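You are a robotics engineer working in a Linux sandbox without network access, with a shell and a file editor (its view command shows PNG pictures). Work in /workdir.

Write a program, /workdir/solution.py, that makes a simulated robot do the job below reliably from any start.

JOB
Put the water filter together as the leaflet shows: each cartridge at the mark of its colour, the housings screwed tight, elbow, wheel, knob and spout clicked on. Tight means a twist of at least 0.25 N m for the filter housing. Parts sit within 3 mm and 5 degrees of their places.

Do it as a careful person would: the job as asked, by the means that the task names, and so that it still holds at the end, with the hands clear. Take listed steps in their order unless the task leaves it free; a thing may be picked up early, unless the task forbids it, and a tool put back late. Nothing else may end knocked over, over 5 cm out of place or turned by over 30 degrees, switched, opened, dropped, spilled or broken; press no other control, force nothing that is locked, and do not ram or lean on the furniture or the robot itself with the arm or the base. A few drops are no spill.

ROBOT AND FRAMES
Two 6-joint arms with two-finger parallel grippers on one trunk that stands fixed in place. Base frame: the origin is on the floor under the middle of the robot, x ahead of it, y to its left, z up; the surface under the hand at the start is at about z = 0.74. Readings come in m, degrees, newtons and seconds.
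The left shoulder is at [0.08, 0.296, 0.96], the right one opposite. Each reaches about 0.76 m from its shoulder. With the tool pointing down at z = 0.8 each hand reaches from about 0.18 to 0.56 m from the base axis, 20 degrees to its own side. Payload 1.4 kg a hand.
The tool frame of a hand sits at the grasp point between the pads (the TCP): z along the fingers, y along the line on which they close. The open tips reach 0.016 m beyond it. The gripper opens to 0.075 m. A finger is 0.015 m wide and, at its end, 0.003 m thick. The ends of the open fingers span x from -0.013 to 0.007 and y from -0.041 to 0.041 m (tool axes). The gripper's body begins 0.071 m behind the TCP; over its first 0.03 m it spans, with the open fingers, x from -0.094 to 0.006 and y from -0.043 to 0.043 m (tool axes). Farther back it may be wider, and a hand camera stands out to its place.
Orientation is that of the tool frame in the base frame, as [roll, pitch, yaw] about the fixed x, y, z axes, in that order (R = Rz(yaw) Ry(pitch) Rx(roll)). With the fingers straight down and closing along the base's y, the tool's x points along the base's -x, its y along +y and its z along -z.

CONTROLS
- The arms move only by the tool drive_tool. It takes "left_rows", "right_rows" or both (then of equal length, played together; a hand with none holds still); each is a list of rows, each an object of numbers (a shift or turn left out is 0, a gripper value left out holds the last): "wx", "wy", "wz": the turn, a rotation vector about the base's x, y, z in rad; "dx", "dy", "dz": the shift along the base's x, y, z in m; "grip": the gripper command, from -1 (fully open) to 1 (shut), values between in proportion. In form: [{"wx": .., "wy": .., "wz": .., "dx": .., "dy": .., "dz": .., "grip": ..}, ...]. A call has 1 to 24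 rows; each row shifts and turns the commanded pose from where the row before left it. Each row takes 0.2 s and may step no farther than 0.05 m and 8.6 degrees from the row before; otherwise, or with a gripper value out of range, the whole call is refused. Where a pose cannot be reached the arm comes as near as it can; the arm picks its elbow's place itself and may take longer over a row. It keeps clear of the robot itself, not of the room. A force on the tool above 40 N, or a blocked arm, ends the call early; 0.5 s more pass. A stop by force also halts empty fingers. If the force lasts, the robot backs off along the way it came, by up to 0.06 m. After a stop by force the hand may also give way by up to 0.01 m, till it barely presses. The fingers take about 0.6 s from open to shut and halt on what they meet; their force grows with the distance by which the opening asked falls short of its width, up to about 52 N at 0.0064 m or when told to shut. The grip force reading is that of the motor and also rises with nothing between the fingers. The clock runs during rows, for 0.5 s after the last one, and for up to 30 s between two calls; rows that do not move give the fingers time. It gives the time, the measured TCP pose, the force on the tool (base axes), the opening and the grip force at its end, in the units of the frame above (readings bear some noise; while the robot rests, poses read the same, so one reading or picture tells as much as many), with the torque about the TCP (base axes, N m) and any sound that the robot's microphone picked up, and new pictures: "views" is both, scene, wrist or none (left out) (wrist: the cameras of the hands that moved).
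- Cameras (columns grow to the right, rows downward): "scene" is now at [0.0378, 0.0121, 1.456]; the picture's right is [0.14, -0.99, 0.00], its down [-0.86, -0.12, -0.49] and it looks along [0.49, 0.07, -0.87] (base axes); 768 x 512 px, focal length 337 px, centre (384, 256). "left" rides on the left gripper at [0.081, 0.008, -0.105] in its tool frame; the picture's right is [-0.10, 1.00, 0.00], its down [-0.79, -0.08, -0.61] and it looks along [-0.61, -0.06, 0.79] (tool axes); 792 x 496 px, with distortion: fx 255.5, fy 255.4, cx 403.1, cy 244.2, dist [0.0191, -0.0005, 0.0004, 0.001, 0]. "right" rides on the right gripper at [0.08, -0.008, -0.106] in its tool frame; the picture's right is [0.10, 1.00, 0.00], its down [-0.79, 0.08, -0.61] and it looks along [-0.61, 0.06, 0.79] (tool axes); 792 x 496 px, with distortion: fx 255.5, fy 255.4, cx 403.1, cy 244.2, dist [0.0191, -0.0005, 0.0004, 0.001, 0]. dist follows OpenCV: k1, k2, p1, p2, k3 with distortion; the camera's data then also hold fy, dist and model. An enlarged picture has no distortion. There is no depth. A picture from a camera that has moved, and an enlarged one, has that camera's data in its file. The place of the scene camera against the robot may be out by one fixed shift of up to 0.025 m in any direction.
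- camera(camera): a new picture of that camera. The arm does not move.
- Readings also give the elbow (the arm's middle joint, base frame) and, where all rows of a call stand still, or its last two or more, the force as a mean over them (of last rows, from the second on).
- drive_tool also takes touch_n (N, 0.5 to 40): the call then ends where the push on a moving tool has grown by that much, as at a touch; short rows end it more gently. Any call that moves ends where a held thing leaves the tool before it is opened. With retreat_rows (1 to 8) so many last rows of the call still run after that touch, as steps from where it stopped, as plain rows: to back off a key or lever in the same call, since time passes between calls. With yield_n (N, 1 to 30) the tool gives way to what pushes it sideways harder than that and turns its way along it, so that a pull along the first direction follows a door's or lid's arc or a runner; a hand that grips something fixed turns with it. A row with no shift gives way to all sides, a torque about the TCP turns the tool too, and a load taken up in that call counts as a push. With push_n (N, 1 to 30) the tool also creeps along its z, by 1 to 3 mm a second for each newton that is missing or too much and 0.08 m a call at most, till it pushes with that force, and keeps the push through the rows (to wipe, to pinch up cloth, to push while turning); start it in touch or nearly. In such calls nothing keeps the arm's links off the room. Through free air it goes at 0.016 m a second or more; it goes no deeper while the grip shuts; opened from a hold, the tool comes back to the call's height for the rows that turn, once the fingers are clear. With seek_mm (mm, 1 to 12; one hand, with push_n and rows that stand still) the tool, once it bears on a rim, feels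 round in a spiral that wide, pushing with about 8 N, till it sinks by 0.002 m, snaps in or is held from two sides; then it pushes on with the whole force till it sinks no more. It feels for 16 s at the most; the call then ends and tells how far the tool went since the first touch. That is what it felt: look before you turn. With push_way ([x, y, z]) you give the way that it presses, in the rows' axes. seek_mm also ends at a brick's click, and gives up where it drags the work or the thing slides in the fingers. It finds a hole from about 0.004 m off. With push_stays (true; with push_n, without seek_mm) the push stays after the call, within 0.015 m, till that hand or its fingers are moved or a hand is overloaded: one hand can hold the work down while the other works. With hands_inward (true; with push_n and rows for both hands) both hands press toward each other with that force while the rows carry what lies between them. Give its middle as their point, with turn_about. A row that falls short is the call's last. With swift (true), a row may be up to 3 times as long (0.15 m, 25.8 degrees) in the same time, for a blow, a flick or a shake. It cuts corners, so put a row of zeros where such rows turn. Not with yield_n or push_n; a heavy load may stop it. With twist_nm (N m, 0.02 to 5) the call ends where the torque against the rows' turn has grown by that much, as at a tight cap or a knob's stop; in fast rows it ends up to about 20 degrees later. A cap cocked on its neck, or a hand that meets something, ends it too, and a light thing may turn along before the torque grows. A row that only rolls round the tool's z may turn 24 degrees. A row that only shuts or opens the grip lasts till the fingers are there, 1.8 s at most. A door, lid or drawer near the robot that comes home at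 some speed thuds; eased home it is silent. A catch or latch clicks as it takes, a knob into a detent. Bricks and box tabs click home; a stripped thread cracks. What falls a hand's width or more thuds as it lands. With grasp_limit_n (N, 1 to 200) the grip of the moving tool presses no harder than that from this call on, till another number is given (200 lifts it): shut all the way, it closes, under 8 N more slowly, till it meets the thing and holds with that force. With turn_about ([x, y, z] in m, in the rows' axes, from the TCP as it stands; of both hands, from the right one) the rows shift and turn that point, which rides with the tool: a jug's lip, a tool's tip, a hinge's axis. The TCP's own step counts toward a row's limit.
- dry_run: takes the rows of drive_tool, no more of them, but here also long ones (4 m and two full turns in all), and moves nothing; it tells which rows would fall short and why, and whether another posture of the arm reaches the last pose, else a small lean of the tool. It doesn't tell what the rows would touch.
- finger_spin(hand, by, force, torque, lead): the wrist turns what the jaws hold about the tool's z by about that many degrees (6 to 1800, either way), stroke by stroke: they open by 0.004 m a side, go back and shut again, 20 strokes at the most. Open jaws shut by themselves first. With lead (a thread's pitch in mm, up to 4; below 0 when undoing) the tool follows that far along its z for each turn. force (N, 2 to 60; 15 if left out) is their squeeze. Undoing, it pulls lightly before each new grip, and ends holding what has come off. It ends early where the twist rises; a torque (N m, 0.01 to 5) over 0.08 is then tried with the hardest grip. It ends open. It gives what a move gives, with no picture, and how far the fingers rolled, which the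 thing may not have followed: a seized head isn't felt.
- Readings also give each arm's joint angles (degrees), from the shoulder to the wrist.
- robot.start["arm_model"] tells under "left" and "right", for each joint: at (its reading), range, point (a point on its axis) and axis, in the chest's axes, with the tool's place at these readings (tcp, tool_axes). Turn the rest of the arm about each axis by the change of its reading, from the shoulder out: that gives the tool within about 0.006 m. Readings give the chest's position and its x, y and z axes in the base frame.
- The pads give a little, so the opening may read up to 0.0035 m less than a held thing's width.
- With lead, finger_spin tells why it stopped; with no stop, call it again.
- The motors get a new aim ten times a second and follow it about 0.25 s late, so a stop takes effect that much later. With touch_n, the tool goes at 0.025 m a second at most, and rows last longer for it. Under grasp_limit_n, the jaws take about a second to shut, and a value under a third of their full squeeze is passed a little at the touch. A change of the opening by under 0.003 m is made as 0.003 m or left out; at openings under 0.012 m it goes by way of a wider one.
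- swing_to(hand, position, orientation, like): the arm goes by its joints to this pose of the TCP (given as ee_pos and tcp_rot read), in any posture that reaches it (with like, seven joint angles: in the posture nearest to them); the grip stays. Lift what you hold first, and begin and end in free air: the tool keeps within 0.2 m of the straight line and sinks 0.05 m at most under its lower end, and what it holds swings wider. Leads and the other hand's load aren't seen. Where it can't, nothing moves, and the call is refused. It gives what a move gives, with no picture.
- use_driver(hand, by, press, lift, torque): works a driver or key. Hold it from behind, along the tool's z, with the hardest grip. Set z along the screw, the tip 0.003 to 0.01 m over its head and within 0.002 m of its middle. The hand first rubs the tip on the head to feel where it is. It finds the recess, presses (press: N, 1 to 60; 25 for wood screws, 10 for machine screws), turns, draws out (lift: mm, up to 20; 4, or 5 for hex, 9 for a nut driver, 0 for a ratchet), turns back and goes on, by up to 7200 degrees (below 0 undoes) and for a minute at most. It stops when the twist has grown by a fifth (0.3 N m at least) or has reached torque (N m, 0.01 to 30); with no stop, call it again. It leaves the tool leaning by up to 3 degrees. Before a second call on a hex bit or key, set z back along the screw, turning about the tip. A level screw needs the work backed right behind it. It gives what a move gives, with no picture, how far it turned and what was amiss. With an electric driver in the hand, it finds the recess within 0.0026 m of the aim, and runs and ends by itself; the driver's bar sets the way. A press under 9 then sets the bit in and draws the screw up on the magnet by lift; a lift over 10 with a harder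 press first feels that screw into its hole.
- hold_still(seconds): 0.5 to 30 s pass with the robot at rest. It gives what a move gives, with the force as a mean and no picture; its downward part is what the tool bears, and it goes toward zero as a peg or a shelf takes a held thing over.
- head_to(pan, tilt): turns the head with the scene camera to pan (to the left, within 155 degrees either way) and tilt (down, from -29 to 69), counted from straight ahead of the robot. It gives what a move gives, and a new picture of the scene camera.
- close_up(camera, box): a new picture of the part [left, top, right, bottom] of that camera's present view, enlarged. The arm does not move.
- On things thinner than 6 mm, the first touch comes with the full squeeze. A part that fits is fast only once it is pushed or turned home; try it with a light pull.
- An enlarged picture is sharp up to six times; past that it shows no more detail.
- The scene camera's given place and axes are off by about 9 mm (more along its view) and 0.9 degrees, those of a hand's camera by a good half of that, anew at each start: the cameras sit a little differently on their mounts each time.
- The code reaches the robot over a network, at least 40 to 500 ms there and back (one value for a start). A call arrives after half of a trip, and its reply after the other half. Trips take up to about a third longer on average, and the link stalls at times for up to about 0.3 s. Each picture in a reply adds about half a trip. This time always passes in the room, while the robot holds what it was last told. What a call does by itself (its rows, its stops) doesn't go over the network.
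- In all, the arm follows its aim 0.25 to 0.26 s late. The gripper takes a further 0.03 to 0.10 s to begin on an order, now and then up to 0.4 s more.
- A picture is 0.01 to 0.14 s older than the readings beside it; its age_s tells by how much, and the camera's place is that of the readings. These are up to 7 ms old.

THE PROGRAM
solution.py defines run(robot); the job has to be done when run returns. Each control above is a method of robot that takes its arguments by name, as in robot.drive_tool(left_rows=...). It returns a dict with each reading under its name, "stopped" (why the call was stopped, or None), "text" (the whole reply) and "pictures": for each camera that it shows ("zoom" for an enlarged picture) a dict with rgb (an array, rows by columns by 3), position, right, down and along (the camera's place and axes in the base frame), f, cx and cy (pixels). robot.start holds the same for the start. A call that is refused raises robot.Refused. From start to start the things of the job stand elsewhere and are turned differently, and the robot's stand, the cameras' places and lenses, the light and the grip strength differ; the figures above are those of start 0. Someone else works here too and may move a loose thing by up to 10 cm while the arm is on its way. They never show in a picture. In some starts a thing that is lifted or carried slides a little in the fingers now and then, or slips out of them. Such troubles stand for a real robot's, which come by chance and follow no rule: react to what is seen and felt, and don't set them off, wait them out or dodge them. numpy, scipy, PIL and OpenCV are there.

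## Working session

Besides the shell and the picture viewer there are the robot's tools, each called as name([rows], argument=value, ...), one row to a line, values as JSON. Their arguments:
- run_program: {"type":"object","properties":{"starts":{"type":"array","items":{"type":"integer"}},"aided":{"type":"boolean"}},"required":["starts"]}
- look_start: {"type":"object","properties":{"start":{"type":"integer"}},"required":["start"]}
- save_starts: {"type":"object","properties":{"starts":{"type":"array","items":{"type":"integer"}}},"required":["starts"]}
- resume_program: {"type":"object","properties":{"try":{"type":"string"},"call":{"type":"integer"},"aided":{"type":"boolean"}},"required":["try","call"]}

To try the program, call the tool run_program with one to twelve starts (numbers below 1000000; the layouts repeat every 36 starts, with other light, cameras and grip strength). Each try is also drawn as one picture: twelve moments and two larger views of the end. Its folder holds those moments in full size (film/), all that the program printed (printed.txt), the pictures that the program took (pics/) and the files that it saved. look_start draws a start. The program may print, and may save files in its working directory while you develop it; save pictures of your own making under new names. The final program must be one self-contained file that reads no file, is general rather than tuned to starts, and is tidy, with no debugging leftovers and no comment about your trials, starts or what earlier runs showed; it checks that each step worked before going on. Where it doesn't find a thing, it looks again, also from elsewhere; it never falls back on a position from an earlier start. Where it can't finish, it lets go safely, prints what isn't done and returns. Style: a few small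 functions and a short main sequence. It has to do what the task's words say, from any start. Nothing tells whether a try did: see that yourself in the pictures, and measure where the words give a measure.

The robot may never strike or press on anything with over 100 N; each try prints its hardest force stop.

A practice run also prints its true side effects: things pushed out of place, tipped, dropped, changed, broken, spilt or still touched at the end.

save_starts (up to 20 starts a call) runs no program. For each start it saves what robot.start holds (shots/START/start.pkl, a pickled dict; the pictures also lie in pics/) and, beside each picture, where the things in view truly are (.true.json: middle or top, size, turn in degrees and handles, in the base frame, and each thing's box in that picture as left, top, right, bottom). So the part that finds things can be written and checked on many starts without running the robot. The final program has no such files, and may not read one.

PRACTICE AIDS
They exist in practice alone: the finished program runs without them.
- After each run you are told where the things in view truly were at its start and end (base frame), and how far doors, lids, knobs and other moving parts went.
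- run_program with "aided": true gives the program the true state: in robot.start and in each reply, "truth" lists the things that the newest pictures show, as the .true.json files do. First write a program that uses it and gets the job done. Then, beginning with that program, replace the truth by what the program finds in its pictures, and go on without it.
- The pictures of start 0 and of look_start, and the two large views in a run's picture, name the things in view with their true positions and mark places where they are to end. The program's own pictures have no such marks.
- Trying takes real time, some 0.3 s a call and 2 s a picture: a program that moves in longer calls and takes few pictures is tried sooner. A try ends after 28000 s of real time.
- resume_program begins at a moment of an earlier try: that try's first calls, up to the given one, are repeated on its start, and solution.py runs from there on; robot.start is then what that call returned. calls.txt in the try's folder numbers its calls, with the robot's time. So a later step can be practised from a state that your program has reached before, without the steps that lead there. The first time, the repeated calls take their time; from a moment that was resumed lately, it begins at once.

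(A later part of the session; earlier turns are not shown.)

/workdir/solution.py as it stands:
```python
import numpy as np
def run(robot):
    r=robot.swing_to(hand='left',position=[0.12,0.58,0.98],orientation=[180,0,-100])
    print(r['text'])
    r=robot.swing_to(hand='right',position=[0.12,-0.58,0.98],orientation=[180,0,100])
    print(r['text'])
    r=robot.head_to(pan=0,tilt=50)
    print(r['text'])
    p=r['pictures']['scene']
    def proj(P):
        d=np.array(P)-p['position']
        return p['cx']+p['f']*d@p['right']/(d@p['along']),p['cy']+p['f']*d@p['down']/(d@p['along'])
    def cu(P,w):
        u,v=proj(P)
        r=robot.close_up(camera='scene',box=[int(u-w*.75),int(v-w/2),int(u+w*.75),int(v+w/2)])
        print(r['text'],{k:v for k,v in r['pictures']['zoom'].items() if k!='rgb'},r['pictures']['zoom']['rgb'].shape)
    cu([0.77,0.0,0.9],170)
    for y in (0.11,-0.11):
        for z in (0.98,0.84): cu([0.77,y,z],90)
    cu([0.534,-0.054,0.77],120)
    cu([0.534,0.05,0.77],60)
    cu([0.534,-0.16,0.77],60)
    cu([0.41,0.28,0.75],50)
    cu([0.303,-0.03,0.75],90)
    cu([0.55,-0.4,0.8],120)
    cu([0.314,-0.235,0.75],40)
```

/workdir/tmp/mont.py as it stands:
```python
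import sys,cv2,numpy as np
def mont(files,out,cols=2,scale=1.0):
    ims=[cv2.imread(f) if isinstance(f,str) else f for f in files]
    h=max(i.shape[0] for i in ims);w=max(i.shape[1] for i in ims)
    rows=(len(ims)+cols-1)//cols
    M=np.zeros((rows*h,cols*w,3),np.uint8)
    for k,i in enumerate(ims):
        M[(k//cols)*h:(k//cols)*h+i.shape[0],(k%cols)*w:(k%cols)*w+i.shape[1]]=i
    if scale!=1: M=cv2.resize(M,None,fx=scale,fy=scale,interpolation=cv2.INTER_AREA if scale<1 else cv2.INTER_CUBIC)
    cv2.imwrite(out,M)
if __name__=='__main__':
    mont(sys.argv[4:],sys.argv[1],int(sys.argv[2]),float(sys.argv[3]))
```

View /workdir/tmp/m.png

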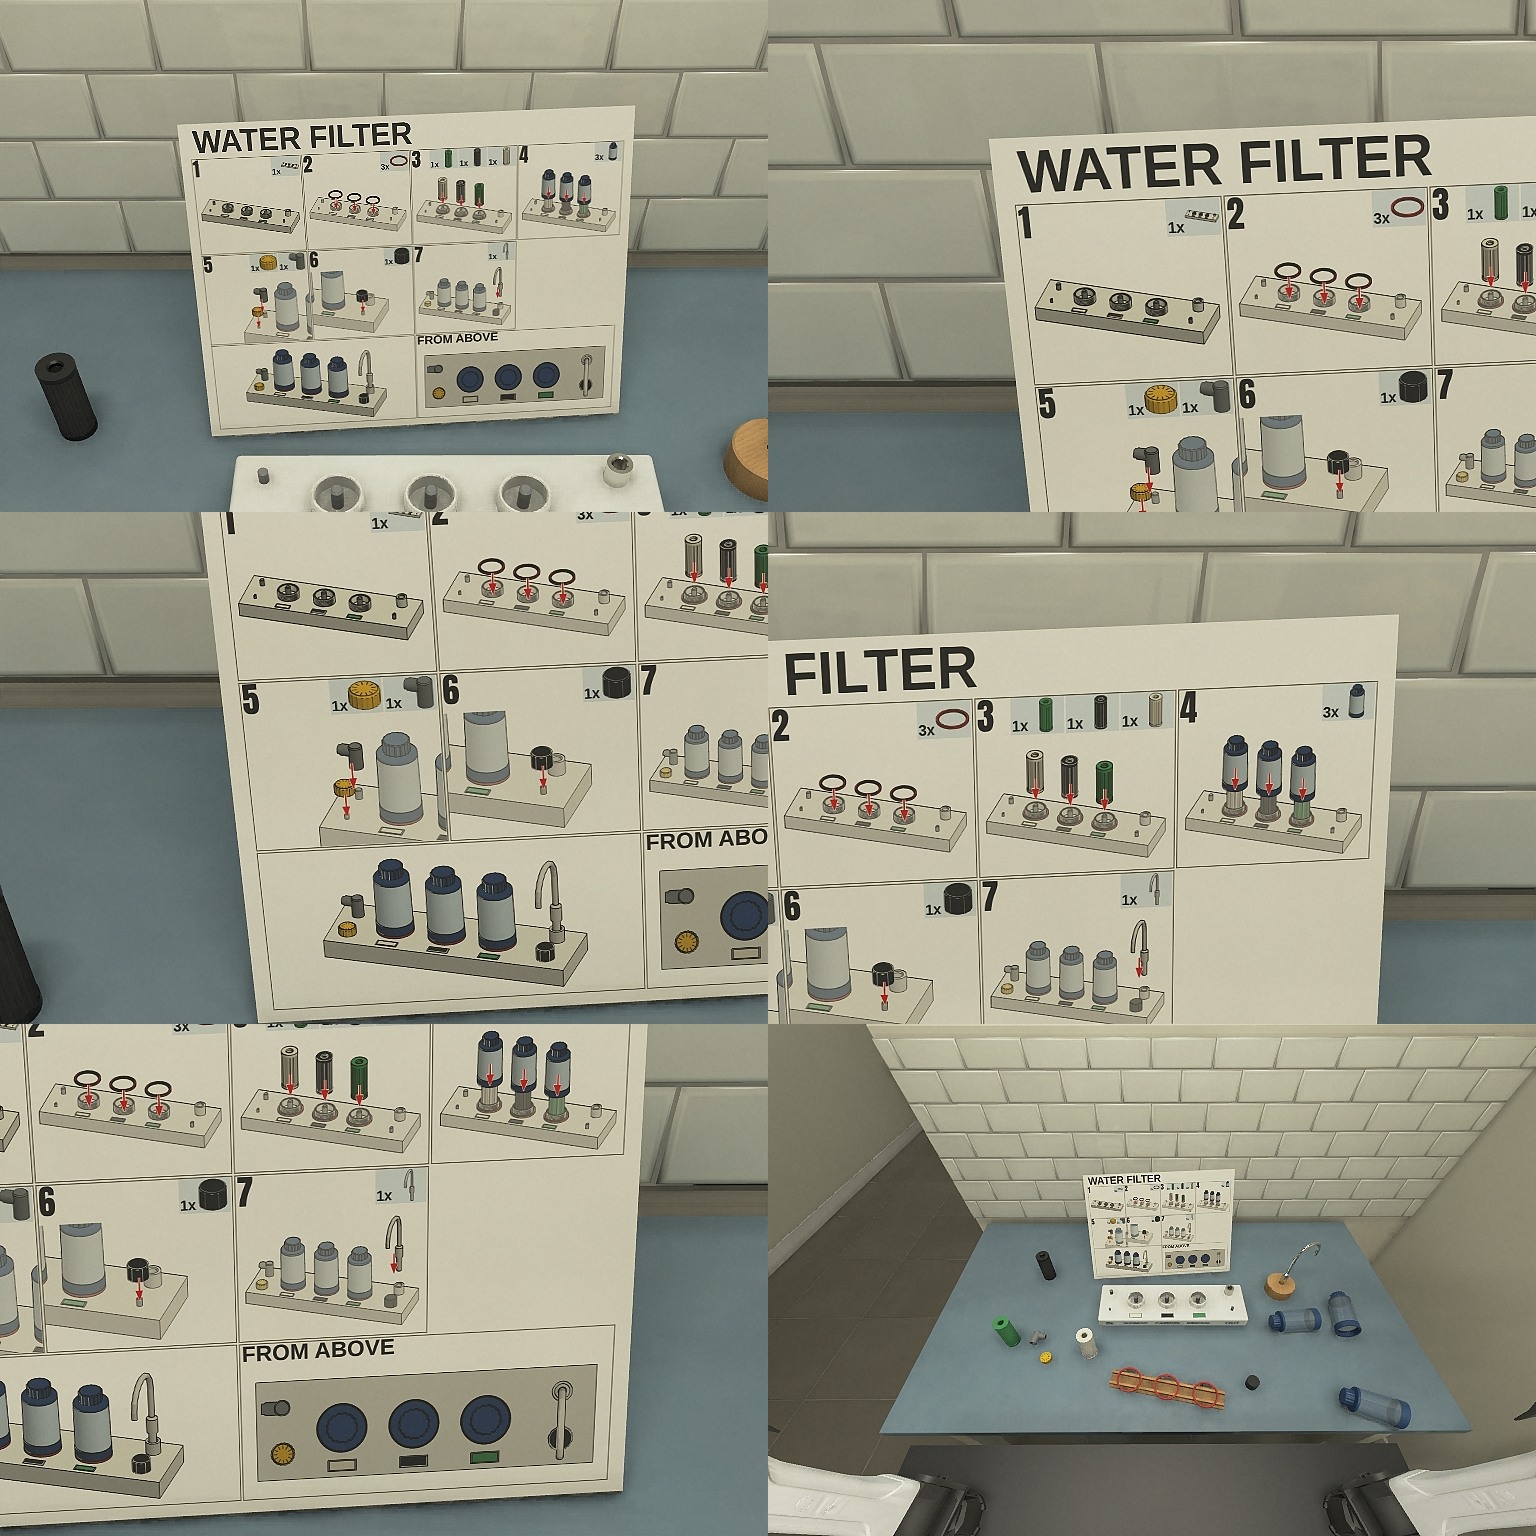

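View /workdir/tmp/m2.png

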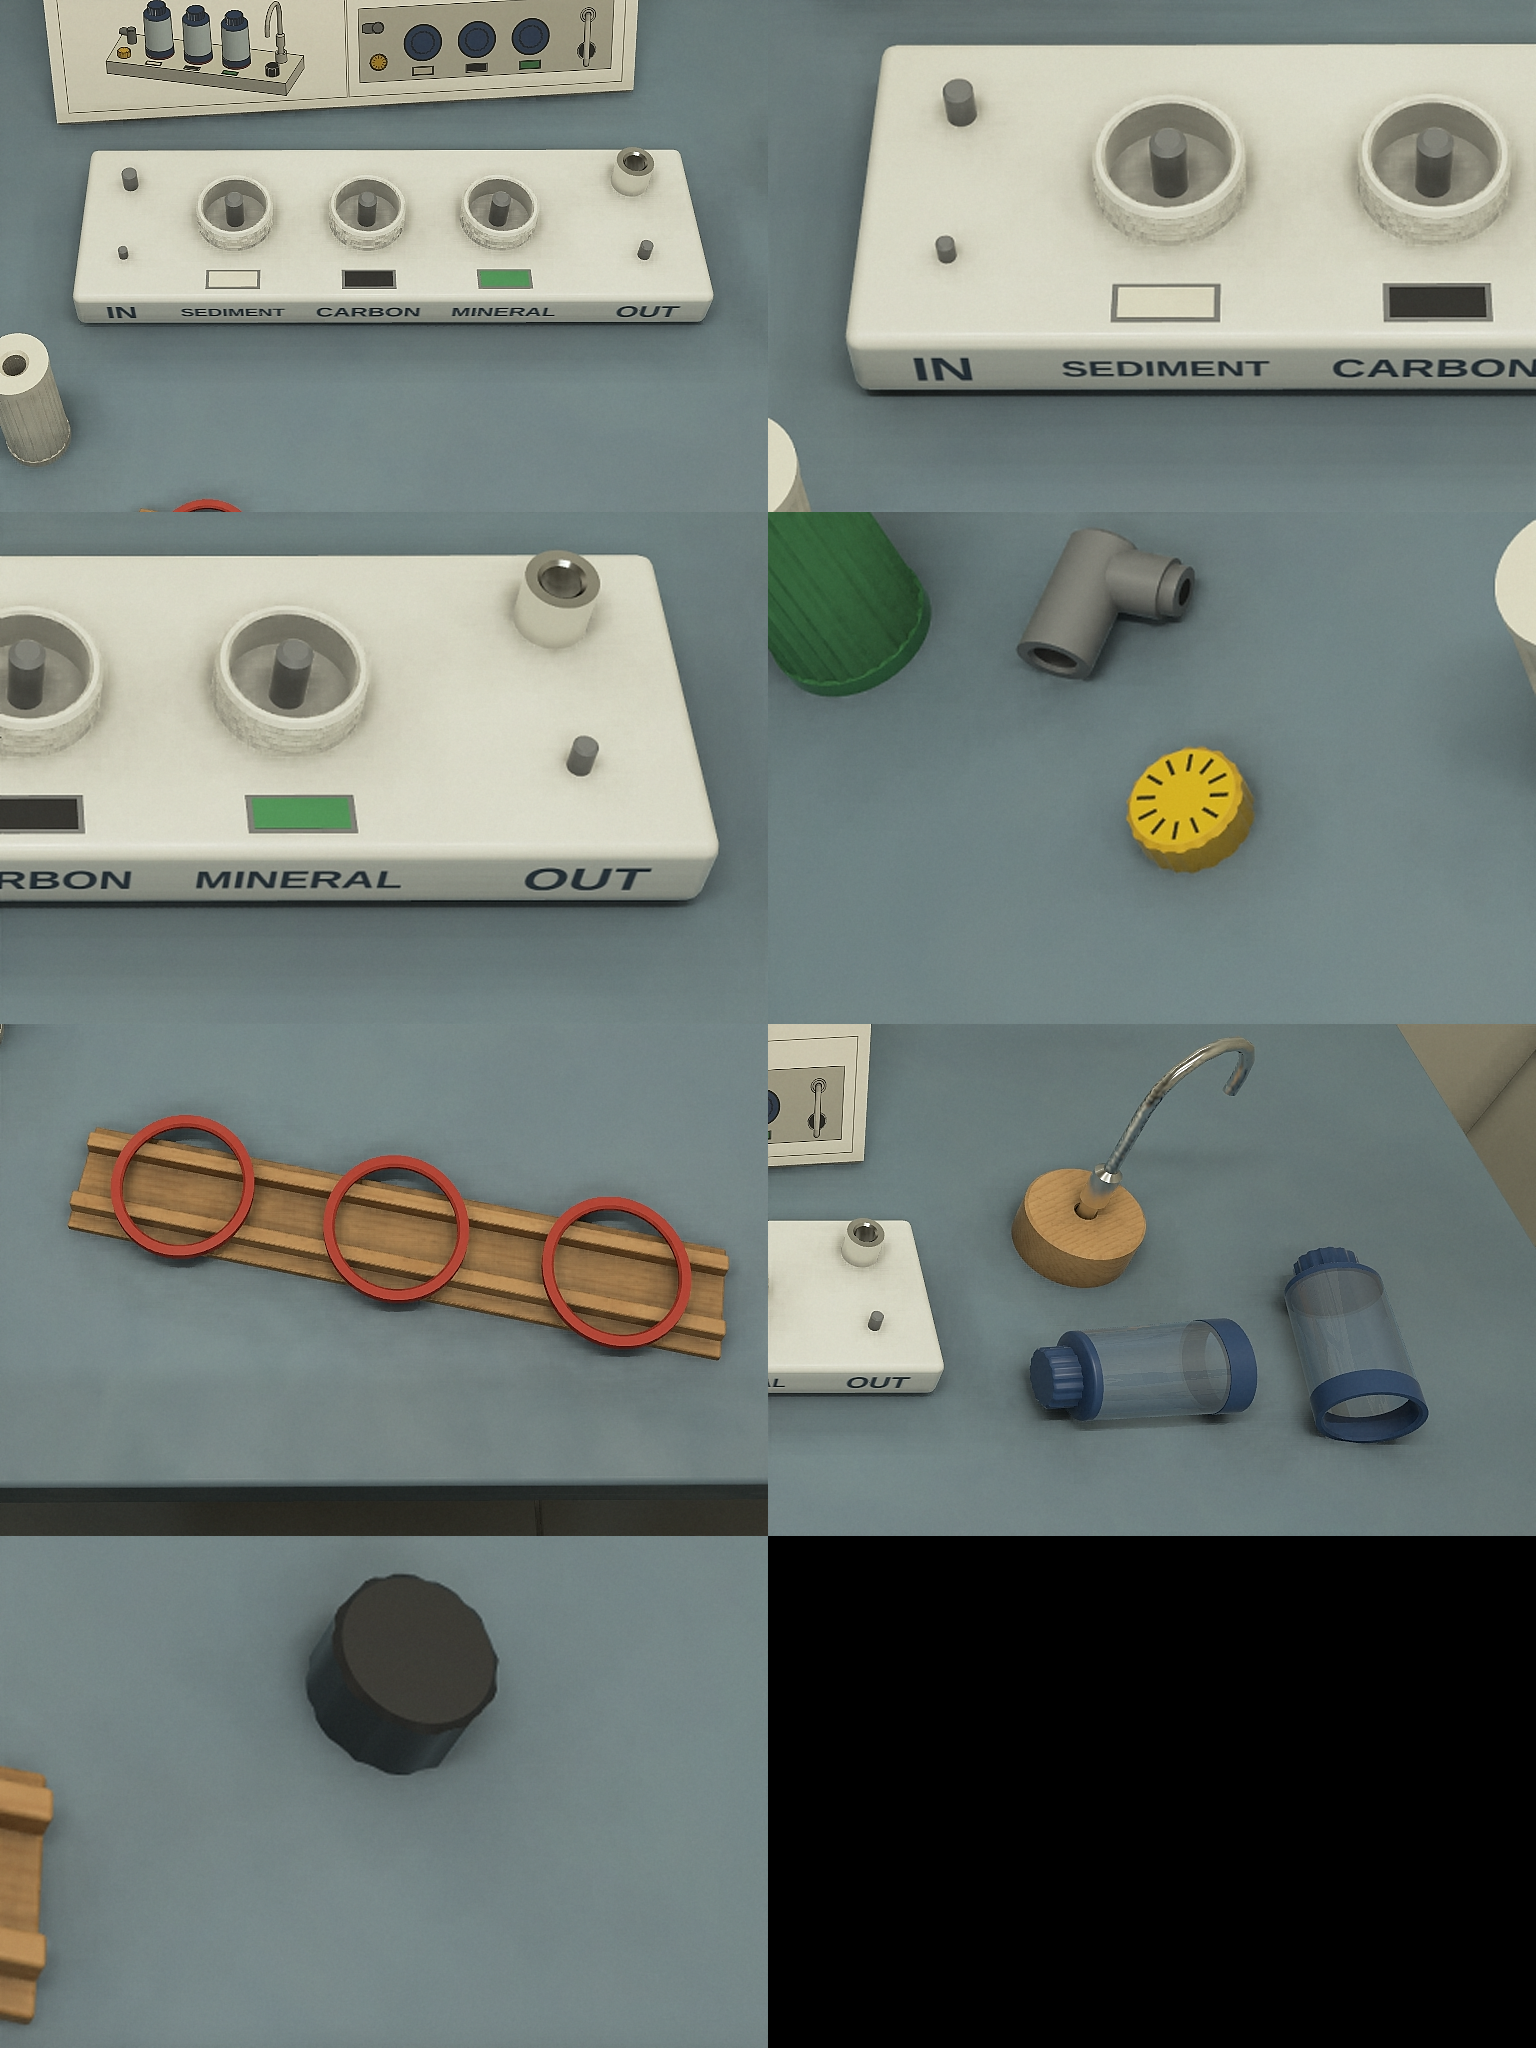

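```bash
cd /workdir; mkdir -p src exp
cat > src/geom.py <<'E'
import math
import numpy as np
import cv2

UP = np.array([0.0, 0.0, 1.0])


def unit(v):
    v = np.asarray(v, float)
    return v / (np.linalg.norm(v, axis=-1, keepdims=True) + 1e-12)


def rot(w):
    return cv2.Rodrigues(np.asarray(w, float))[0]


def rotvec(R):
    return Rotation.from_matrix(R).as_rotvec()


def rx(a):
    c, s = math.cos(a), math.sin(a)
    return np.array([[1, 0, 0], [0, c, -s], [0, s, c]])


def ry(a):
    c, s = math.cos(a), math.sin(a)
    return np.array([[c, 0, s], [0, 1, 0], [-s, 0, c]])


def rz(a):
    c, s = math.cos(a), math.sin(a)
    return np.array([[c, -s, 0], [s, c, 0], [0, 0, 1]])


def pose(R=np.eye(3), p=(0, 0, 0)):
    T = np.eye(4)
    T[:3, :3], T[:3, 3] = R, p
    return T


def shift(x, y, z):
    return pose(p=(x, y, z))


def inv(T):
    return pose(T[:3, :3].T, -T[:3, :3].T @ T[:3, 3])


def apply(T, P):
    return np.asarray(P) @ T[:3, :3].T + T[:3, 3]


def wrap(a):
    return (a + math.pi) % (2 * math.pi) - math.pi


def tool_axes(heading, lean=0.0, side=0.0):
    """Fingers down, the body towards `heading`, the finger tips leaning that way by `lean`."""
    return rz(heading) @ ry(-lean) @ rx(side) @ np.diag([-1.0, 1.0, -1.0])


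from scipy.spatial.transform import Rotation
SIDE = {"left": 1, "right": -1}
UPPER, FORE, FORE_BEND = 0.264, math.hypot(0.245, 0.06), math.atan2(0.06, 0.245)
WRIST, HAND = 0.074, np.array([0.044, 0.0, 0.1663])
TOOL0 = np.array([[0.0, 0, 1], [0, 1, 0], [-1, 0, 0]])
Q_LOW = np.radians([-140, -88, 2, -88, -88, -118])
Q_HIGH = np.radians([140, 118, 175, 88, 88, 118])


def forward(hand, q):
    """Tool pose and the places of shoulder, elbow and both wrist joints."""
    A = rz(q[0])
    shoulder = np.array([0.06, 0.3 * SIDE[hand], 0.96]) + 0.02 * A[:, 0]
    elbow = shoulder + A @ ry(q[1]) @ [0, 0, UPPER]
    B = A @ ry(q[1] + q[2] - math.pi / 2)
    wrist = elbow + B @ [0.245, 0, 0.06]
    C = B @ ry(q[3])
    cross = wrist + WRIST * C[:, 0]
    R = C @ rz(q[4]) @ rx(q[5]) @ TOOL0
    return pose(R, cross + R @ HAND), np.array([shoulder, elbow, wrist, cross])


def inverse(hand, T):
    """Joint angles for a tool pose (elbow up), or None beyond the arm's length."""
    R = T[:3, :3]
    w = T[:3, 3] - R @ HAND - [0.06, 0.3 * SIDE[hand], 0.96]
    a = math.atan2(w[1], w[0])
    M = rz(-a) @ R @ TOOL0.T
    pitch, b, c = math.atan2(-M[2, 0], M[0, 0]), math.asin(max(-1, min(1, M[1, 0]))), math.atan2(-M[1, 2], M[1, 1])
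    r = math.hypot(w[0], w[1]) - 0.02 - WRIST * math.cos(pitch)
    z = w[2] + WRIST * math.sin(pitch)
    k = (r * r + z * z - UPPER ** 2 - FORE ** 2) / (2 * UPPER * FORE)
    if abs(k) > 1:
        return None
    bend = math.acos(k)
    q1 = math.atan2(r, z) - math.atan2(FORE * math.sin(bend), UPPER + FORE * k)
    q2 = bend + FORE_BEND
    return np.array([a, q1, q2, wrap(pitch - q1 - q2 + math.pi / 2), b, c])


def joints_of(reading, hand):
    j, s = np.radians(reading[hand + "_joint angles"]), SIDE[hand]
    return np.array([-s * j[0], j[1], j[3], j[4], s * (j[5] - math.pi / 2), -s * j[6]])


def pose_of(reading, hand):
    R = Rotation.from_euler("xyz", reading[hand + "_tcp_rot"], degrees=True).as_matrix()
    return pose(R, reading[hand + "_ee_pos"])


def margin(q):
    """How far (rad) the nearest joint is from its stop or the elbow from straight."""
    if q is None:
        return -1.0
    return min((q - Q_LOW).min(), (Q_HIGH - q).min(), (q[2] - FORE_BEND) * 0.5 - 0.08)
E
cat > exp/e1.py <<'E'
import pickle,time
LOG=[]
class Rob:
    def __init__(s,robot): s.r=robot; s.last=robot.start; LOG.append(('start',{},robot.start))
    def call(s,name,**k):
        t=time.time()
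        r=getattr(s.r,name)(**k)
        LOG.append((name,k,r))
        if 'left_ee_pos' in r: s.last=r
        print(name,'real %.1f'%(time.time()-t),r.get('time_s'),r.get('stopped'))
        return r
    def rows(s,hand,Ts,**k):
        rows=[]
        for A,B in zip(Ts,Ts[1:]):
            w=rotvec(B[:3,:3]@A[:3,:3].T);d=B[:3,3]-A[:3,3]
            rows.append(dict(zip(('wx','wy','wz','dx','dy','dz'),map(float,[*w,*d]))))
        for i in range(0,len(rows),24):
            r=s.call('drive_tool',**{hand+'_rows':rows[i:i+24]},**k)
        return r
    def goto(s,hand,T,**k):
        A=pose_of(s.last,hand)
        qa,qb=inverse(hand,A),inverse(hand,T)
        n=1
        while True:
            Ts=[forward(hand,qa+(qb-qa)*i/n)[0] for i in range(n+1)]
            if all(np.linalg.norm(a[:3,3]-b[:3,3])<0.04 and np.linalg.norm(rotvec(a[:3,:3].T@b[:3,:3]))<0.14 for a,b in zip(Ts,Ts[1:])):break
            n+=1
        r=s.rows(hand,Ts,**k)
        B=pose_of(r,hand)
        print('  err mm',np.round((B[:3,3]-T[:3,3])*1000,1),'deg',np.round(np.degrees(rotvec(B[:3,:3]@T[:3,:3].T)),1),r[hand+'_ft_force'],r[hand+'_ft_torque'])
        return r
def run(robot):
    R=Rob(robot)
    rng=np.random.default_rng(0)
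    for hand in ('right','left'):
        s=SIDE[hand]
        other='left' if s<0 else 'right'
        R.goto(other,pose(tool_axes(-s*1.4),[0.12,-s*0.58,0.98]))
        k=0
        while k<14:
            head=-s*rng.uniform(-0.5,1.2); lean=rng.uniform(0,0.8)
            T=pose(tool_axes(head,lean),[rng.uniform(0.40,0.56),-0.054+rng.uniform(-0.15,0.15),rng.uniform(0.88,0.97)])
            if margin(inverse(hand,T))<0.1: continue
            C=T@shift(0.081,0,-0.105)
            if C[2,3]<0.9: continue
            k+=1
            R.goto(hand,T)
            R.call('camera',camera=hand)
    pickle.dump(LOG,open('log.pkl','wb'))
E
cat src/geom.py exp/e1.py > solution.py
python3 - <<'E'
exec(open('/workdir/src/geom.py').read())
import pickle
np.set_printoptions(precision=4,suppress=True,linewidth=200)
for k in (0,3):
  s=pickle.load(open(f'/workdir/shots/{k}/start.pkl','rb'))
  for h in SIDE:
    q=joints_of(s,h);T=pose_of(s,h)
    print(np.degrees(inverse(h,T)-q),forward(h,q)[0][:3,3]-T[:3,3])
E
```

```text
[ 0.0397 -0.0241 -0.0027  0.0485  0.0177  0.0397] [ 0.0002 -0.0003 -0.0001]
[ 0.0088  0.0641 -0.0753  0.0112 -0.     -0.0912] [-0.0002 -0.0002  0.    ]
[-0.0124 -0.0177  0.0024 -0.0554  0.0021 -0.011 ] [-0.0002 -0.     -0.    ]
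[-0.0316 -0.0167 -0.0153 -0.0384 -0.0859 -0.0317] [-0.0003  0.0004 -0.0001]
```

run_program(starts=[3], aided=true)

```text
start 3: the program ran to its end; ended at 75 s after 58 calls; force stops 0; side effects: none; picture: runs/005_start3/film.png
truly, at the start (base frame, m): filter base middle [0.534, -0.054, 0.769], turned -90.0 degrees; sealing ring middle [0.321, 0.057, 0.756], turned -102.0 degrees; sediment cartridge middle [0.398, 0.162, 0.785], turned -159.0 degrees; sealing ring middle [0.303, -0.031, 0.756], turned -102.0 degrees; carbon cartridge middle [0.658, 0.319, 0.785], turned 18.0 degrees; sealing ring middle [0.285, -0.119, 0.756], turned -102.0 degrees; mineral cartridge middle [0.434, 0.369, 0.785], turned 78.0 degrees; filter housing middle [0.475, -0.373, 0.768], turned 94.0 degrees; filter housing middle [0.256, -0.481, 0.768], turned 69.0 degrees; filter housing middle [0.5, -0.515, 0.768], turned -9.0 degrees; inlet elbow middle [0.435, 0.301, 0.749], turned 80.0 degrees; month wheel middle [0.381, 0.269, 0.746], turned -148.0 degrees; flow knob middle [0.314, -0.235, 0.751], turned -50.0 degrees; swan neck spout middle [0.617, -0.413, 0.829], turned 25.0 degrees; seal rest middle [0.303, -0.031, 0.747], turned -102.0 degrees; spout block middle [0.599, -0.374, 0.757], turned -65.0 degrees
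truly, at the end (base frame, m): filter base middle [0.534, -0.054, 0.769], turned -90.0 degrees; sealing ring middle [0.321, 0.057, 0.756], turned -102.0 degrees; sediment cartridge middle [0.398, 0.162, 0.785], turned -159.0 degrees; sealing ring middle [0.303, -0.031, 0.756], turned -102.0 degrees; carbon cartridge middle [0.658, 0.319, 0.785], turned 18.0 degrees; sealing ring middle [0.285, -0.119, 0.756], turned -102.0 degrees; filter housing middle [0.475, -0.373, 0.768], turned 94.0 degrees; filter housing middle [0.256, -0.481, 0.768], turned 69.0 degrees; filter housing middle [0.5, -0.515, 0.768], turned -9.0 degrees; flow knob middle [0.314, -0.235, 0.751], turned -50.0 degrees; swan neck spout middle [0.617, -0.413, 0.829], turned 25.0 degrees; seal rest middle [0.303, -0.031, 0.747], turned -102.0 degrees; water filter leaflet middle [0.751, -0.024, 0.873], turned -86.0 degrees; spout block middle [0.599, -0.374, 0.757], turned -65.0 degrees
camera real 0.8 None None
drive_tool real 0.8 30.6 None
  err mm [ 0.6  0.3 -0.3] deg [ 0.  -0.1  0.1] [5.8, 0.9, 1.7] [-0.05, 0.03, -0.04]
camera real 0.9 None None
drive_tool real 0.8 33.2 None
  err mm [-0.1  2.1  0.8] deg [0.  0.2 0.2] [0.7, -0.2, 0.4] [0.0, 0.04, 0.05]
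camera real 0.8 None None
drive_tool real 0.9 36.0 None
  err mm [0.7 0.9 2.5] deg [ 0.2 -0.9  0.1] [-5.2, -0.3, -2.7] [0.02, -0.05, 0.01]
camera real 0.9 None None
drive_tool real 1.9 41.4 None
  err mm [ 0.1 -2.1 -1.8] deg [0.6 0.1 0.3] [1.1, -3.6, 1.0] [0.0, 0.0, 0.0]
drive_tool real 2.0 46.6 None
  err mm [2.  0.1 1.6] deg [-0.1 -0.3  0.3] [-2.1, 2.0, 0.3] [0.02, -0.02, -0.05]
camera real 1.0 None None
drive_tool real 0.6 48.4 None
  err mm [-1.9 -0.8  0.3] deg [-0.2  0.  -0.5] [-2.9, 0.5, 0.0] [0.04, -0.01, 0.04]
camera real 0.8 None None
drive_tool real 0.8 50.7 None
  err mm [ 1.   2.2 -0.4] deg [-0.4  0.2  0.4] [-4.3, 4.2, -0.6] [-0.03, 0.0, -0.03]
camera real 0.8 None None
drive_tool real 1.1 54.0 None
  err mm [-0.8 -3.  -3.1] deg [ 0.4 -0.2  0. ] [3.3, -2.5, -0.9] [0.08, 0.06, 0.04]
camera real 1.1 None None
drive_tool real 0.7 56.4 None
  err mm [-0.3  0.6  2.5] deg [-0.2 -0.3 -0.2] [-4.0, 2.8, -0.8] [-0.01, 0.0, -0.01]
camera real 0.8 None None
drive_tool real 0.7 58.7 None
  err mm [-0.2  0.1  1.4] deg [ 0.4 -0.2  0.1] [-5.2, 1.1, -1.5] [0.01, -0.01, 0.06]
camera real 0.8 None None
drive_tool real 0.6 60.6 None
  err mm [ 0.  -0.8 -2.4] deg [-0.3 -0.2 -0.2] [6.0, -4.3, 2.1] [-0.02, 0.03, -0.02]
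camera real 0.9 None None
drive_tool real 0.7 63.0 None
  err mm [ 1.7  1.8 -1.6] deg [0.1 0.6 0.3] [2.1, -2.6, 0.1] [0.04, 0.01, -0.01]
camera real 0.8 None None
drive_tool real 0.8 65.5 None
  err mm [-2.  -2.   2.4] deg [-0.1 -0.3 -0.2] [-3.1, 3.0, -1.5] [-0.03, 0.02, -0.07]
camera real 0.8 None None
drive_tool real 0.7 67.4 None
  err mm [ 0.   0.2 -2.3] deg [0.3 0.5 0.3] [0.7, -1.2, -1.4] [0.01, 0.03, 0.04]
camera real 0.8 None None
drive_tool real 0.6 69.4 None
  err mm [0.4 1.8 2.6] deg [-0.4 -0.4  0.1] [-0.9, 0.8, 0.3] [0.06, 0.03, -0.02]
camera real 0.8 None None
drive_tool real 0.5 70.9 None
  err mm [0.1 0.  0.5] deg [-0.2 -0.1 -0. ] [-4.0, 3.0, -0.2] [-0.05, -0.03, 0.05]
camera real 0.9 None None
drive_tool real 0.8 73.2 None
  err mm [ 0.4 -0.3 -3.4] deg [ 0.2  0.7 -0.2] [1.7, -1.9, 1.1] [0.02, 0.04, -0.02]
camera real 0.8 None None
drive_tool real 0.6 75.0 None
  err mm [0.2 1.2 0.7] deg [-0.2 -0.6  0.3] [-3.7, 4.3, -1.5] [-0.03, -0.02, 0.03]
camera real 0.8 None None
```

```bash
cd /workdir; ls runs/*/ ; cat runs/005*/printed.txt
```

```text
runs/003_start3/:
film
film.png
pics
printed.txt
solution.py

runs/004_start3/:
calls.txt
film
film.png
pics
printed.txt
solution.py

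runs/005_start3/:
calls.txt
film
film.png
log.pkl
pics
printed.txt
solution.py
drive_tool real 1.1 2.9 None
  err mm [-0.4  0.1  0.1] deg [ 0.3 -0.1 -0. ] [-0.5, -0.1, -0.4] [0.03, 0.03, 0.01]
drive_tool real 0.6 4.7 None
  err mm [-0.6 -1.1  0.5] deg [-0.1 -0.1 -0.3] [-3.7, -0.5, -1.3] [0.05, -0.01, -0.05]
camera real 0.9 None None
drive_tool real 0.8 7.0 None
  err mm [ 1.8  0.4 -3. ] deg [-0.3 -0.1  0. ] [-5.4, -2.8, -2.5] [-0.01, -0.01, 0.05]
camera real 0.9 None None
drive_tool real 1.0 10.1 None
  err mm [-1.5  0.9  0.5] deg [0.1 0.3 0.4] [3.9, 1.6, 0.3] [-0.01, 0.06, 0.05]
camera real 0.8 None None
drive_tool real 0.7 12.1 None
  err mm [ 0.5 -1.   5. ] deg [ 0.4 -0.6 -0.3] [2.1, 2.1, 0.3] [0.03, -0.02, -0.04]
camera real 0.9 None None
drive_tool real 0.8 14.6 None
  err mm [ 0.1  0.4 -3.2] deg [-0.3  0.5  0. ] [3.0, 2.0, 1.1] [-0.05, 0.02, 0.0]
camera real 0.8 None None
drive_tool real 0.6 16.5 None
  err mm [-0.5  0.9  1.7] deg [ 0.2 -0.5  0.1] [-2.3, -0.8, -1.2] [0.0, -0.06, -0.06]
camera real 0.8 None None
drive_tool real 0.6 18.5 None
  err mm [-0.5  0.1 -2.4] deg [-0.1  0.2  0.4] [-6.1, -1.7, -1.7] [-0.04, -0.05, -0.01]
camera real 0.9 None None
drive_tool real 1.0 21.7 None
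  err mm [ 0.1 -2.  -1.4] deg [ 0.2  0.6 -0.1] [-3.0, -1.2, -1.5] [-0.05, 0.01, 0.02]
camera real 0.8 None None
drive_tool real 0.7 23.8 None
  err mm [-0.4  2.5  0.6] deg [-0.2 -0.5 -0.3] [4.7, 3.0, 0.7] [-0.02, 0.01, -0.01]
camera real 0.9 None None
drive_tool real 0.7 26.1 None
  err mm [ 0.1 -2.2 -1.6] deg [-0.   0.3  0.1] [-0.6, 1.2, 0.3] [0.01, 0.04, 0.03]
camera real 0.9 None None
drive_tool real 0.6 28.1 None
  err mm [-1.1 -1.1  0.9] deg [-0.1  0.1  0. ] [3.1, 1.3, 0.4] [0.0, 0.05, -0.03]
camera real 0.8 None None
drive_tool real 0.8 30.6 None
  err mm [ 0.6  0.3 -0.3] deg [ 0.  -0.1  0.1] [5.8, 0.9, 1.7] [-0.05, 0.03, -0.04]
camera real 0.9 None None
drive_tool real 0.8 33.2 None
  err mm [-0.1  2.1  0.8] deg [0.  0.2 0.2] [0.7, -0.2, 0.4] [0.0, 0.04, 0.05]
camera real 0.8 None None
drive_tool real 0.9 36.0 None
  err mm [0.7 0.9 2.5] deg [ 0.2 -0.9  0.1] [-5.2, -0.3, -2.7] [0.02, -0.05, 0.01]
camera real 0.9 None None
drive_tool real 1.9 41.4 None
  err mm [ 0.1 -2.1 -1.8] deg [0.6 0.1 0.3] [1.1, -3.6, 1.0] [0.0, 0.0, 0.0]
drive_tool real 2.0 46.6 None
  err mm [2.  0.1 1.6] deg [-0.1 -0.3  0.3] [-2.1, 2.0, 0.3] [0.02, -0.02, -0.05]
camera real 1.0 None None
drive_tool real 0.6 48.4 None
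  err mm [-1.9 -0.8  0.3] deg [-0.2  0.  -0.5] [-2.9, 0.5, 0.0] [0.04, -0.01, 0.04]
camera real 0.8 None None
drive_tool real 0.8 50.7 None
  err mm [ 1.   2.2 -0.4] deg [-0.4  0.2  0.4] [-4.3, 4.2, -0.6] [-0.03, 0.0, -0.03]
camera real 0.8 None None
drive_tool real 1.1 54.0 None
  err mm [-0.8 -3.  -3.1] deg [ 0.4 -0.2  0. ] [3.3, -2.5, -0.9] [0.08, 0.06, 0.04]
camera real 1.1 None None
drive_tool real 0.7 56.4 None
  err mm [-0.3  0.6  2.5] deg [-0.2 -0.3 -0.2] [-4.0, 2.8, -0.8] [-0.01, 0.0, -0.01]
camera real 0.8 None None
drive_tool real 0.7 58.7 None
  err mm [-0.2  0.1  1.4] deg [ 0.4 -0.2  0.1] [-5.2, 1.1, -1.5] [0.01, -0.01, 0.06]
camera real 0.8 None None
drive_tool real 0.6 60.6 None
  err mm [ 0.  -0.8 -2.4] deg [-0.3 -0.2 -0.2] [6.0, -4.3, 2.1] [-0.02, 0.03, -0.02]
camera real 0.9 None None
drive_tool real 0.7 63.0 None
  err mm [ 1.7  1.8 -1.6] deg [0.1 0.6 0.3] [2.1, -2.6, 0.1] [0.04, 0.01, -0.01]
camera real 0.8 None None
drive_tool real 0.8 65.5 None
  err mm [-2.  -2.   2.4] deg [-0.1 -0.3 -0.2] [-3.1, 3.0, -1.5] [-0.03, 0.02, -0.07]
camera real 0.8 None None
drive_tool real 0.7 67.4 None
  err mm [ 0.   0.2 -2.3] deg [0.3 0.5 0.3] [0.7, -1.2, -1.4] [0.01, 0.03, 0.04]
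camera real 0.8 None None
drive_tool real 0.6 69.4 None
  err mm [0.4 1.8 2.6] deg [-0.4 -0.4  0.1] [-0.9, 0.8, 0.3] [0.06, 0.03, -0.02]
camera real 0.8 None None
drive_tool real 0.5 70.9 None
  err mm [0.1 0.  0.5] deg [-0.2 -0.1 -0. ] [-4.0, 3.0, -0.2] [-0.05, -0.03, 0.05]
camera real 0.9 None None
drive_tool real 0.8 73.2 None
  err mm [ 0.4 -0.3 -3.4] deg [ 0.2  0.7 -0.2] [1.7, -1.9, 1.1] [0.02, 0.04, -0.02]
camera real 0.8 None None
drive_tool real 0.6 75.0 None
  err mm [0.2 1.2 0.7] deg [-0.2 -0.6  0.3] [-3.7, 4.3, -1.5] [-0.03, -0.02, 0.03]
camera real 0.8 None None
```

```bash
cd /workdir/runs/005_start3/pics; python3 /workdir/tmp/mont.py /workdir/tmp/m.png 2 1 $(ls *_right.png | sed -n '2p;4p;6p;8p;10p;12p')
```

```text
(no output)
```

View /workdir/tmp/m.png

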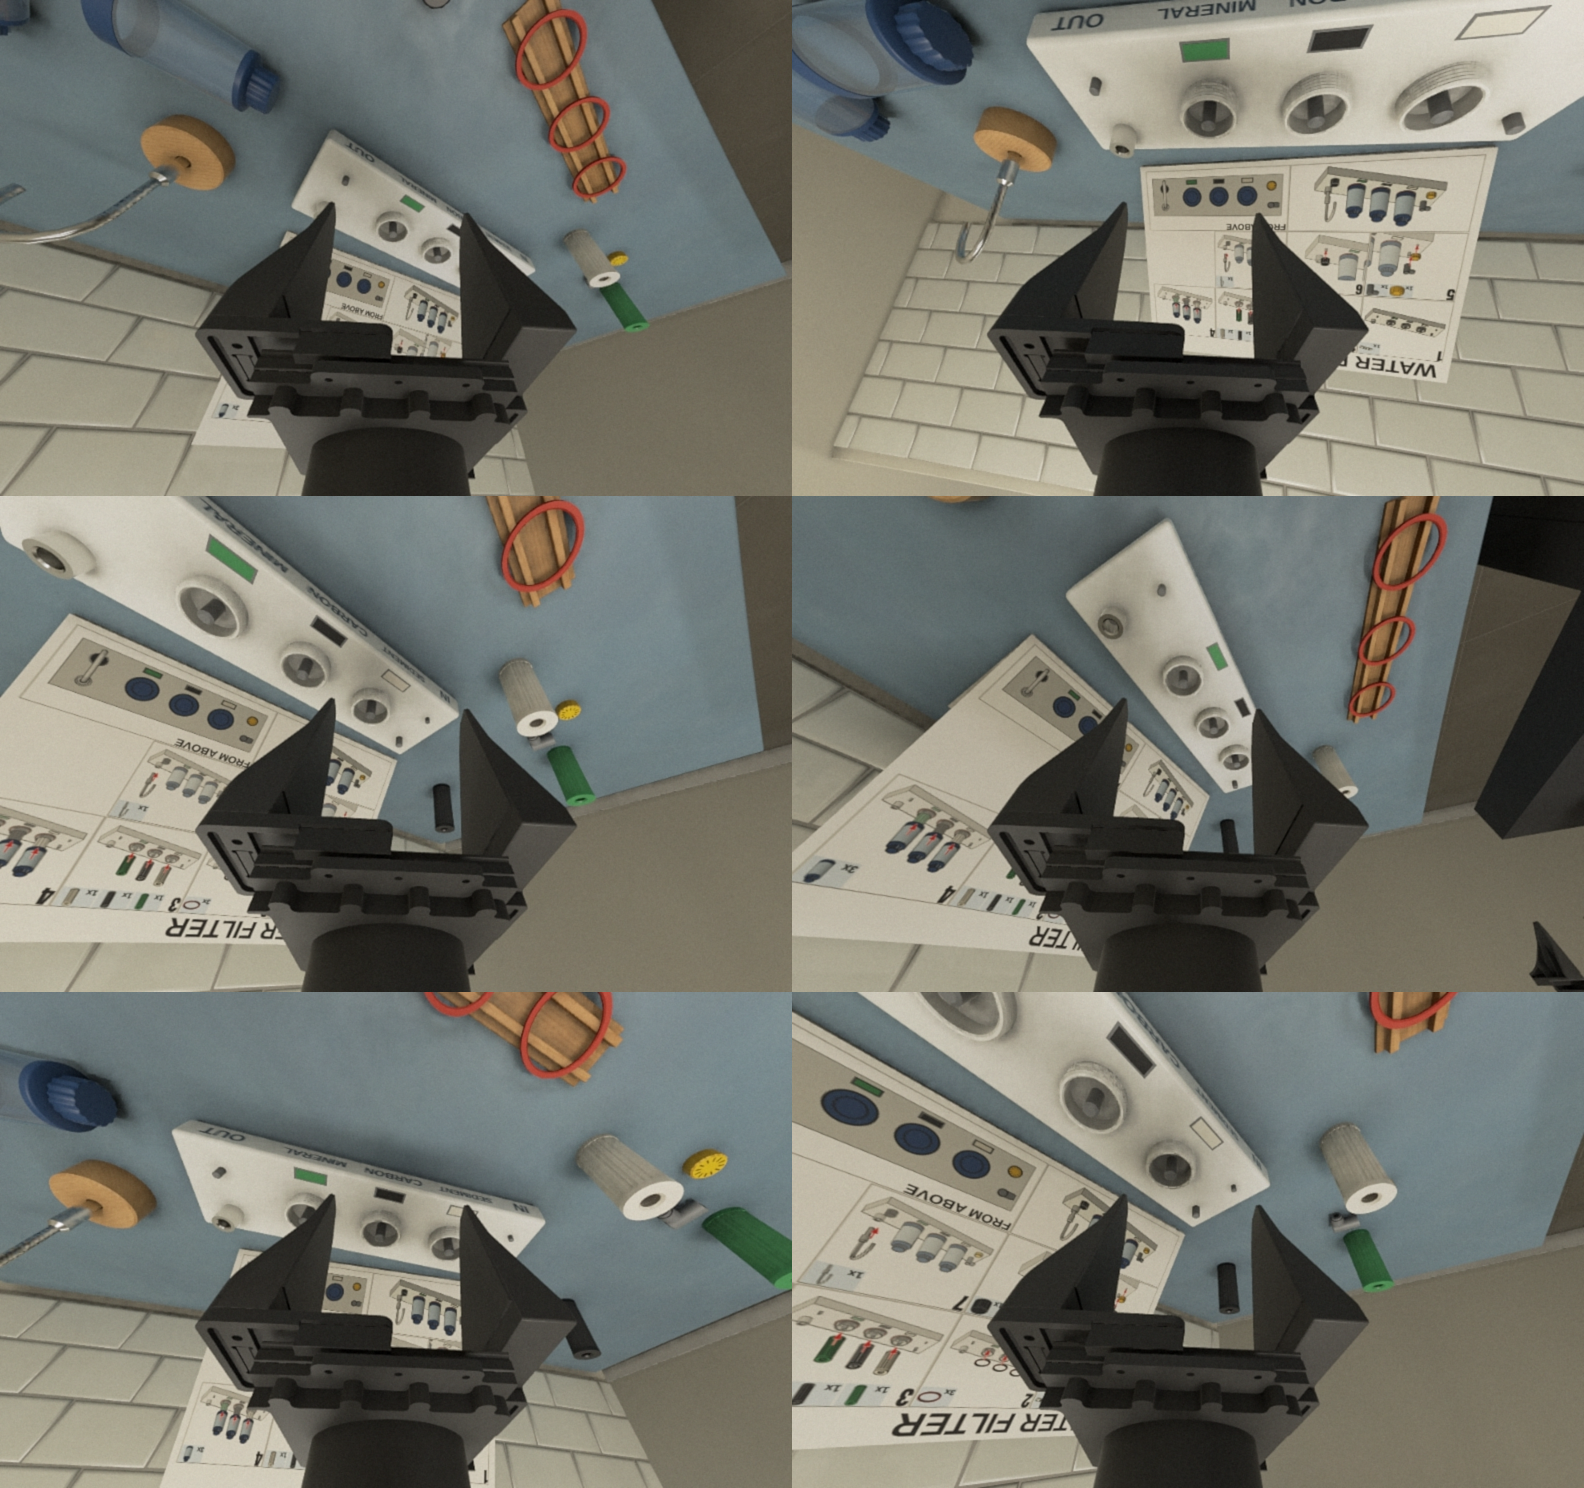

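```bash
cd /workdir; cat > tmp/u.py <<'E'
exec(open('/workdir/src/geom.py').read())
import json
np.set_printoptions(precision=4,suppress=True,linewidth=200)
def cam(f):
    c=json.load(open(f));return c
def unp(c,u,v,z):
    d=np.array(c['along'])+np.array(c['right'])*(u-c['cx'])/c['f']+np.array(c['down'])*(v-c['cy'])/c['f']
    p=np.array(c['position']);return p+d*(z-p[2])/d[2]
c=cam('/workdir/runs/004_start3/pics/009_zoom.json')
pts={'bl':(91,150,.772),'br':(681,150,.772),'fl':(73,301,.772),'fr':(714,301,.772),'flb':(77,322,.742),'n1':(234,205,.788),'n2':(367,205,.788),'n3':(500,205,.788),'n1l':(197,205,.788),'n1r':(272,205,.788),'n1b':(235,249,.772),
'm1a':(206,270,.772),'m1b':(260,289,.772),'m2a':(342,270,.772),'m2b':(396,289,.772),'m3a':(477,270,.772),'m3b':(532,289,.772),'pe':(130,185,.772),'pet':(129,174,.786),'pw':(123,255,.772),'pk':(644,254,.772),'sp':(635,161,.799)}
P={k:unp(c,*v) for k,v in pts.items()}
o=(P['bl']+P['br']+P['fl']+P['fr'])/4
print(o)
for k,p in P.items(): print(k,-(p-o)[1],(p-o)[0])
E
python3 tmp/u.py
cat > exp/e2.py <<'E'
import pickle,time
def zoom(R,hand,P,size):
    p=R.call('camera',camera=hand)['pictures'][hand] if False else None
def run(robot):
    R=Rob(robot)
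    def shot(hand,P,size):
        T=pose_of(R.last,hand)
        p0=robot.start['pictures'][hand]
        C0=pose(np.array([p0['right'],p0['down'],p0['along']]).T,p0['position'])
        C=T@inv(pose_of(robot.start,hand))@C0
        x=apply(inv(C),P);u=p0['cx']+p0['f']*x[0]/x[2];v=p0['cy']+p0['f']*x[1]/x[2];w=p0['f']*size/x[2]
        print(u,v,w)
        u=min(max(u,w*.8),792-w*.8);v=min(max(v,w*.5),496-w*.5)
        R.call('close_up',camera=hand,box=[int(u-w*.8),int(v-w*.5),int(u+w*.8),int(v+w*.5)])
    def view(hand,P,size,head,lean,dist=0.1,back=0.03):
        Rt=tool_axes(head,lean)
        T=pose(Rt,np.array(P)-Rt@[back,0,dist])
        if margin(inverse(hand,T))<0: print('unreachable',P);return
        up=pose_of(R.last,hand);
        R.goto(hand,T)
        shot(hand,P,size)
    R.goto('left',pose(tool_axes(1.4),[0.12,0.58,0.98]))
    b=lambda x,y,z:[0.534+y,-0.054-x,z]
    view('right',b(0.07,0.01,0.78),0.1,0.5,0.4)
    view('right',b(0.165,0,0.78),0.13,0.3,0.3)
    view('right',b(0.165,0,0.78),0.13,0.3,0.7)
    view('right',b(0.07,0.01,0.78),0.09,0.5,0.9,0.1,0.0)
    view('right',[0.314,-0.235,0.75],0.07,0.3,0.2)
    view('right',[0.285,-0.119,0.755],0.09,0.6,0.4)
    view('right',[0.475,-0.373,0.77],0.17,0.0,0.2,0.12)
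    view('right',[0.256,-0.481,0.77],0.17,-0.5,0.2,0.14)
    view('right',[0.50,-0.515,0.77],0.17,-0.4,0.6,0.14)
    R.goto('right',pose(tool_axes(-0.1,0.9),[0.5,-0.35,0.95]))
    shot('right',[0.60,-0.39,0.83],0.22)
    R.goto('right',pose(tool_axes(-1.4),[0.12,-0.58,0.98]))
    R.goto('left',pose(tool_axes(0),[0.4,0.3,0.98]))
    view('left',[0.435,0.301,0.75],0.06,0,0.0,0.11)
    view('left',[0.435,0.301,0.75],0.06,0,0.6,0.12)
    view('left',[0.435,0.301,0.75],0.06,0.9,0.5,0.14)
    view('left',[0.381,0.269,0.75],0.05,0,0.3,0.12)
    view('left',[0.398,0.162,0.79],0.12,-0.3,0.6,0.12)
    view('left',b(-0.17,0,0.78),0.12,-0.5,0.4,0.12)
    view('left',b(-0.17,0,0.78),0.12,-0.5,0.7,0.12)
    view('left',b(-0.1,0,0.78),0.1,-0.5,0.4,0.1)
    pickle.dump(LOG,open('log.pkl','wb'))
E
sed -n '1,/^def run/p' exp/e1.py | head -n -1 > exp/rob0.py
cat src/geom.py exp/rob0.py exp/e2.py > solution.py
```

```text
[ 0.5614 -0.0572  0.772 ]
bl -0.20513622174073606 0.06153267876699631
br 0.20537525953345936 0.0617789856557609
fl -0.2035327487263968 -0.061777880149276765
fr 0.2032937109336735 -0.06153378427348066
flb -0.20532630706209817 -0.05887253495053113
n1 -0.10292033598586059 0.0021494254088524345
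n2 -0.015556953479505836 0.002201843438356277
n3 0.07180642902684892 0.002254261467860008
n1l -0.1272244348786059 0.002134842949516824
n1r -0.07795936955547351 0.002164401988710596
n1b -0.10208504443744204 -0.021773549458059538
m1a -0.12026530335885778 -0.03821166063186854
m1b -0.08504571976400035 -0.05270502412621014
m2a -0.03236466293524406 -0.03815892024761436
m2b 0.0018767114178274147 -0.05265287066750102
m3a 0.05488964924996076 -0.03810656766030329
m3b 0.08879914259965521 -0.05260071720879189
pe -0.17535496067879264 0.030900487301290802
pet -0.17447274744039748 0.029471950311269146
pw -0.17496034310676406 -0.026552834739758002
pk 0.1649277682040069 -0.025562001637400966
sp 0.16294278492008404 0.030482154574613896
```

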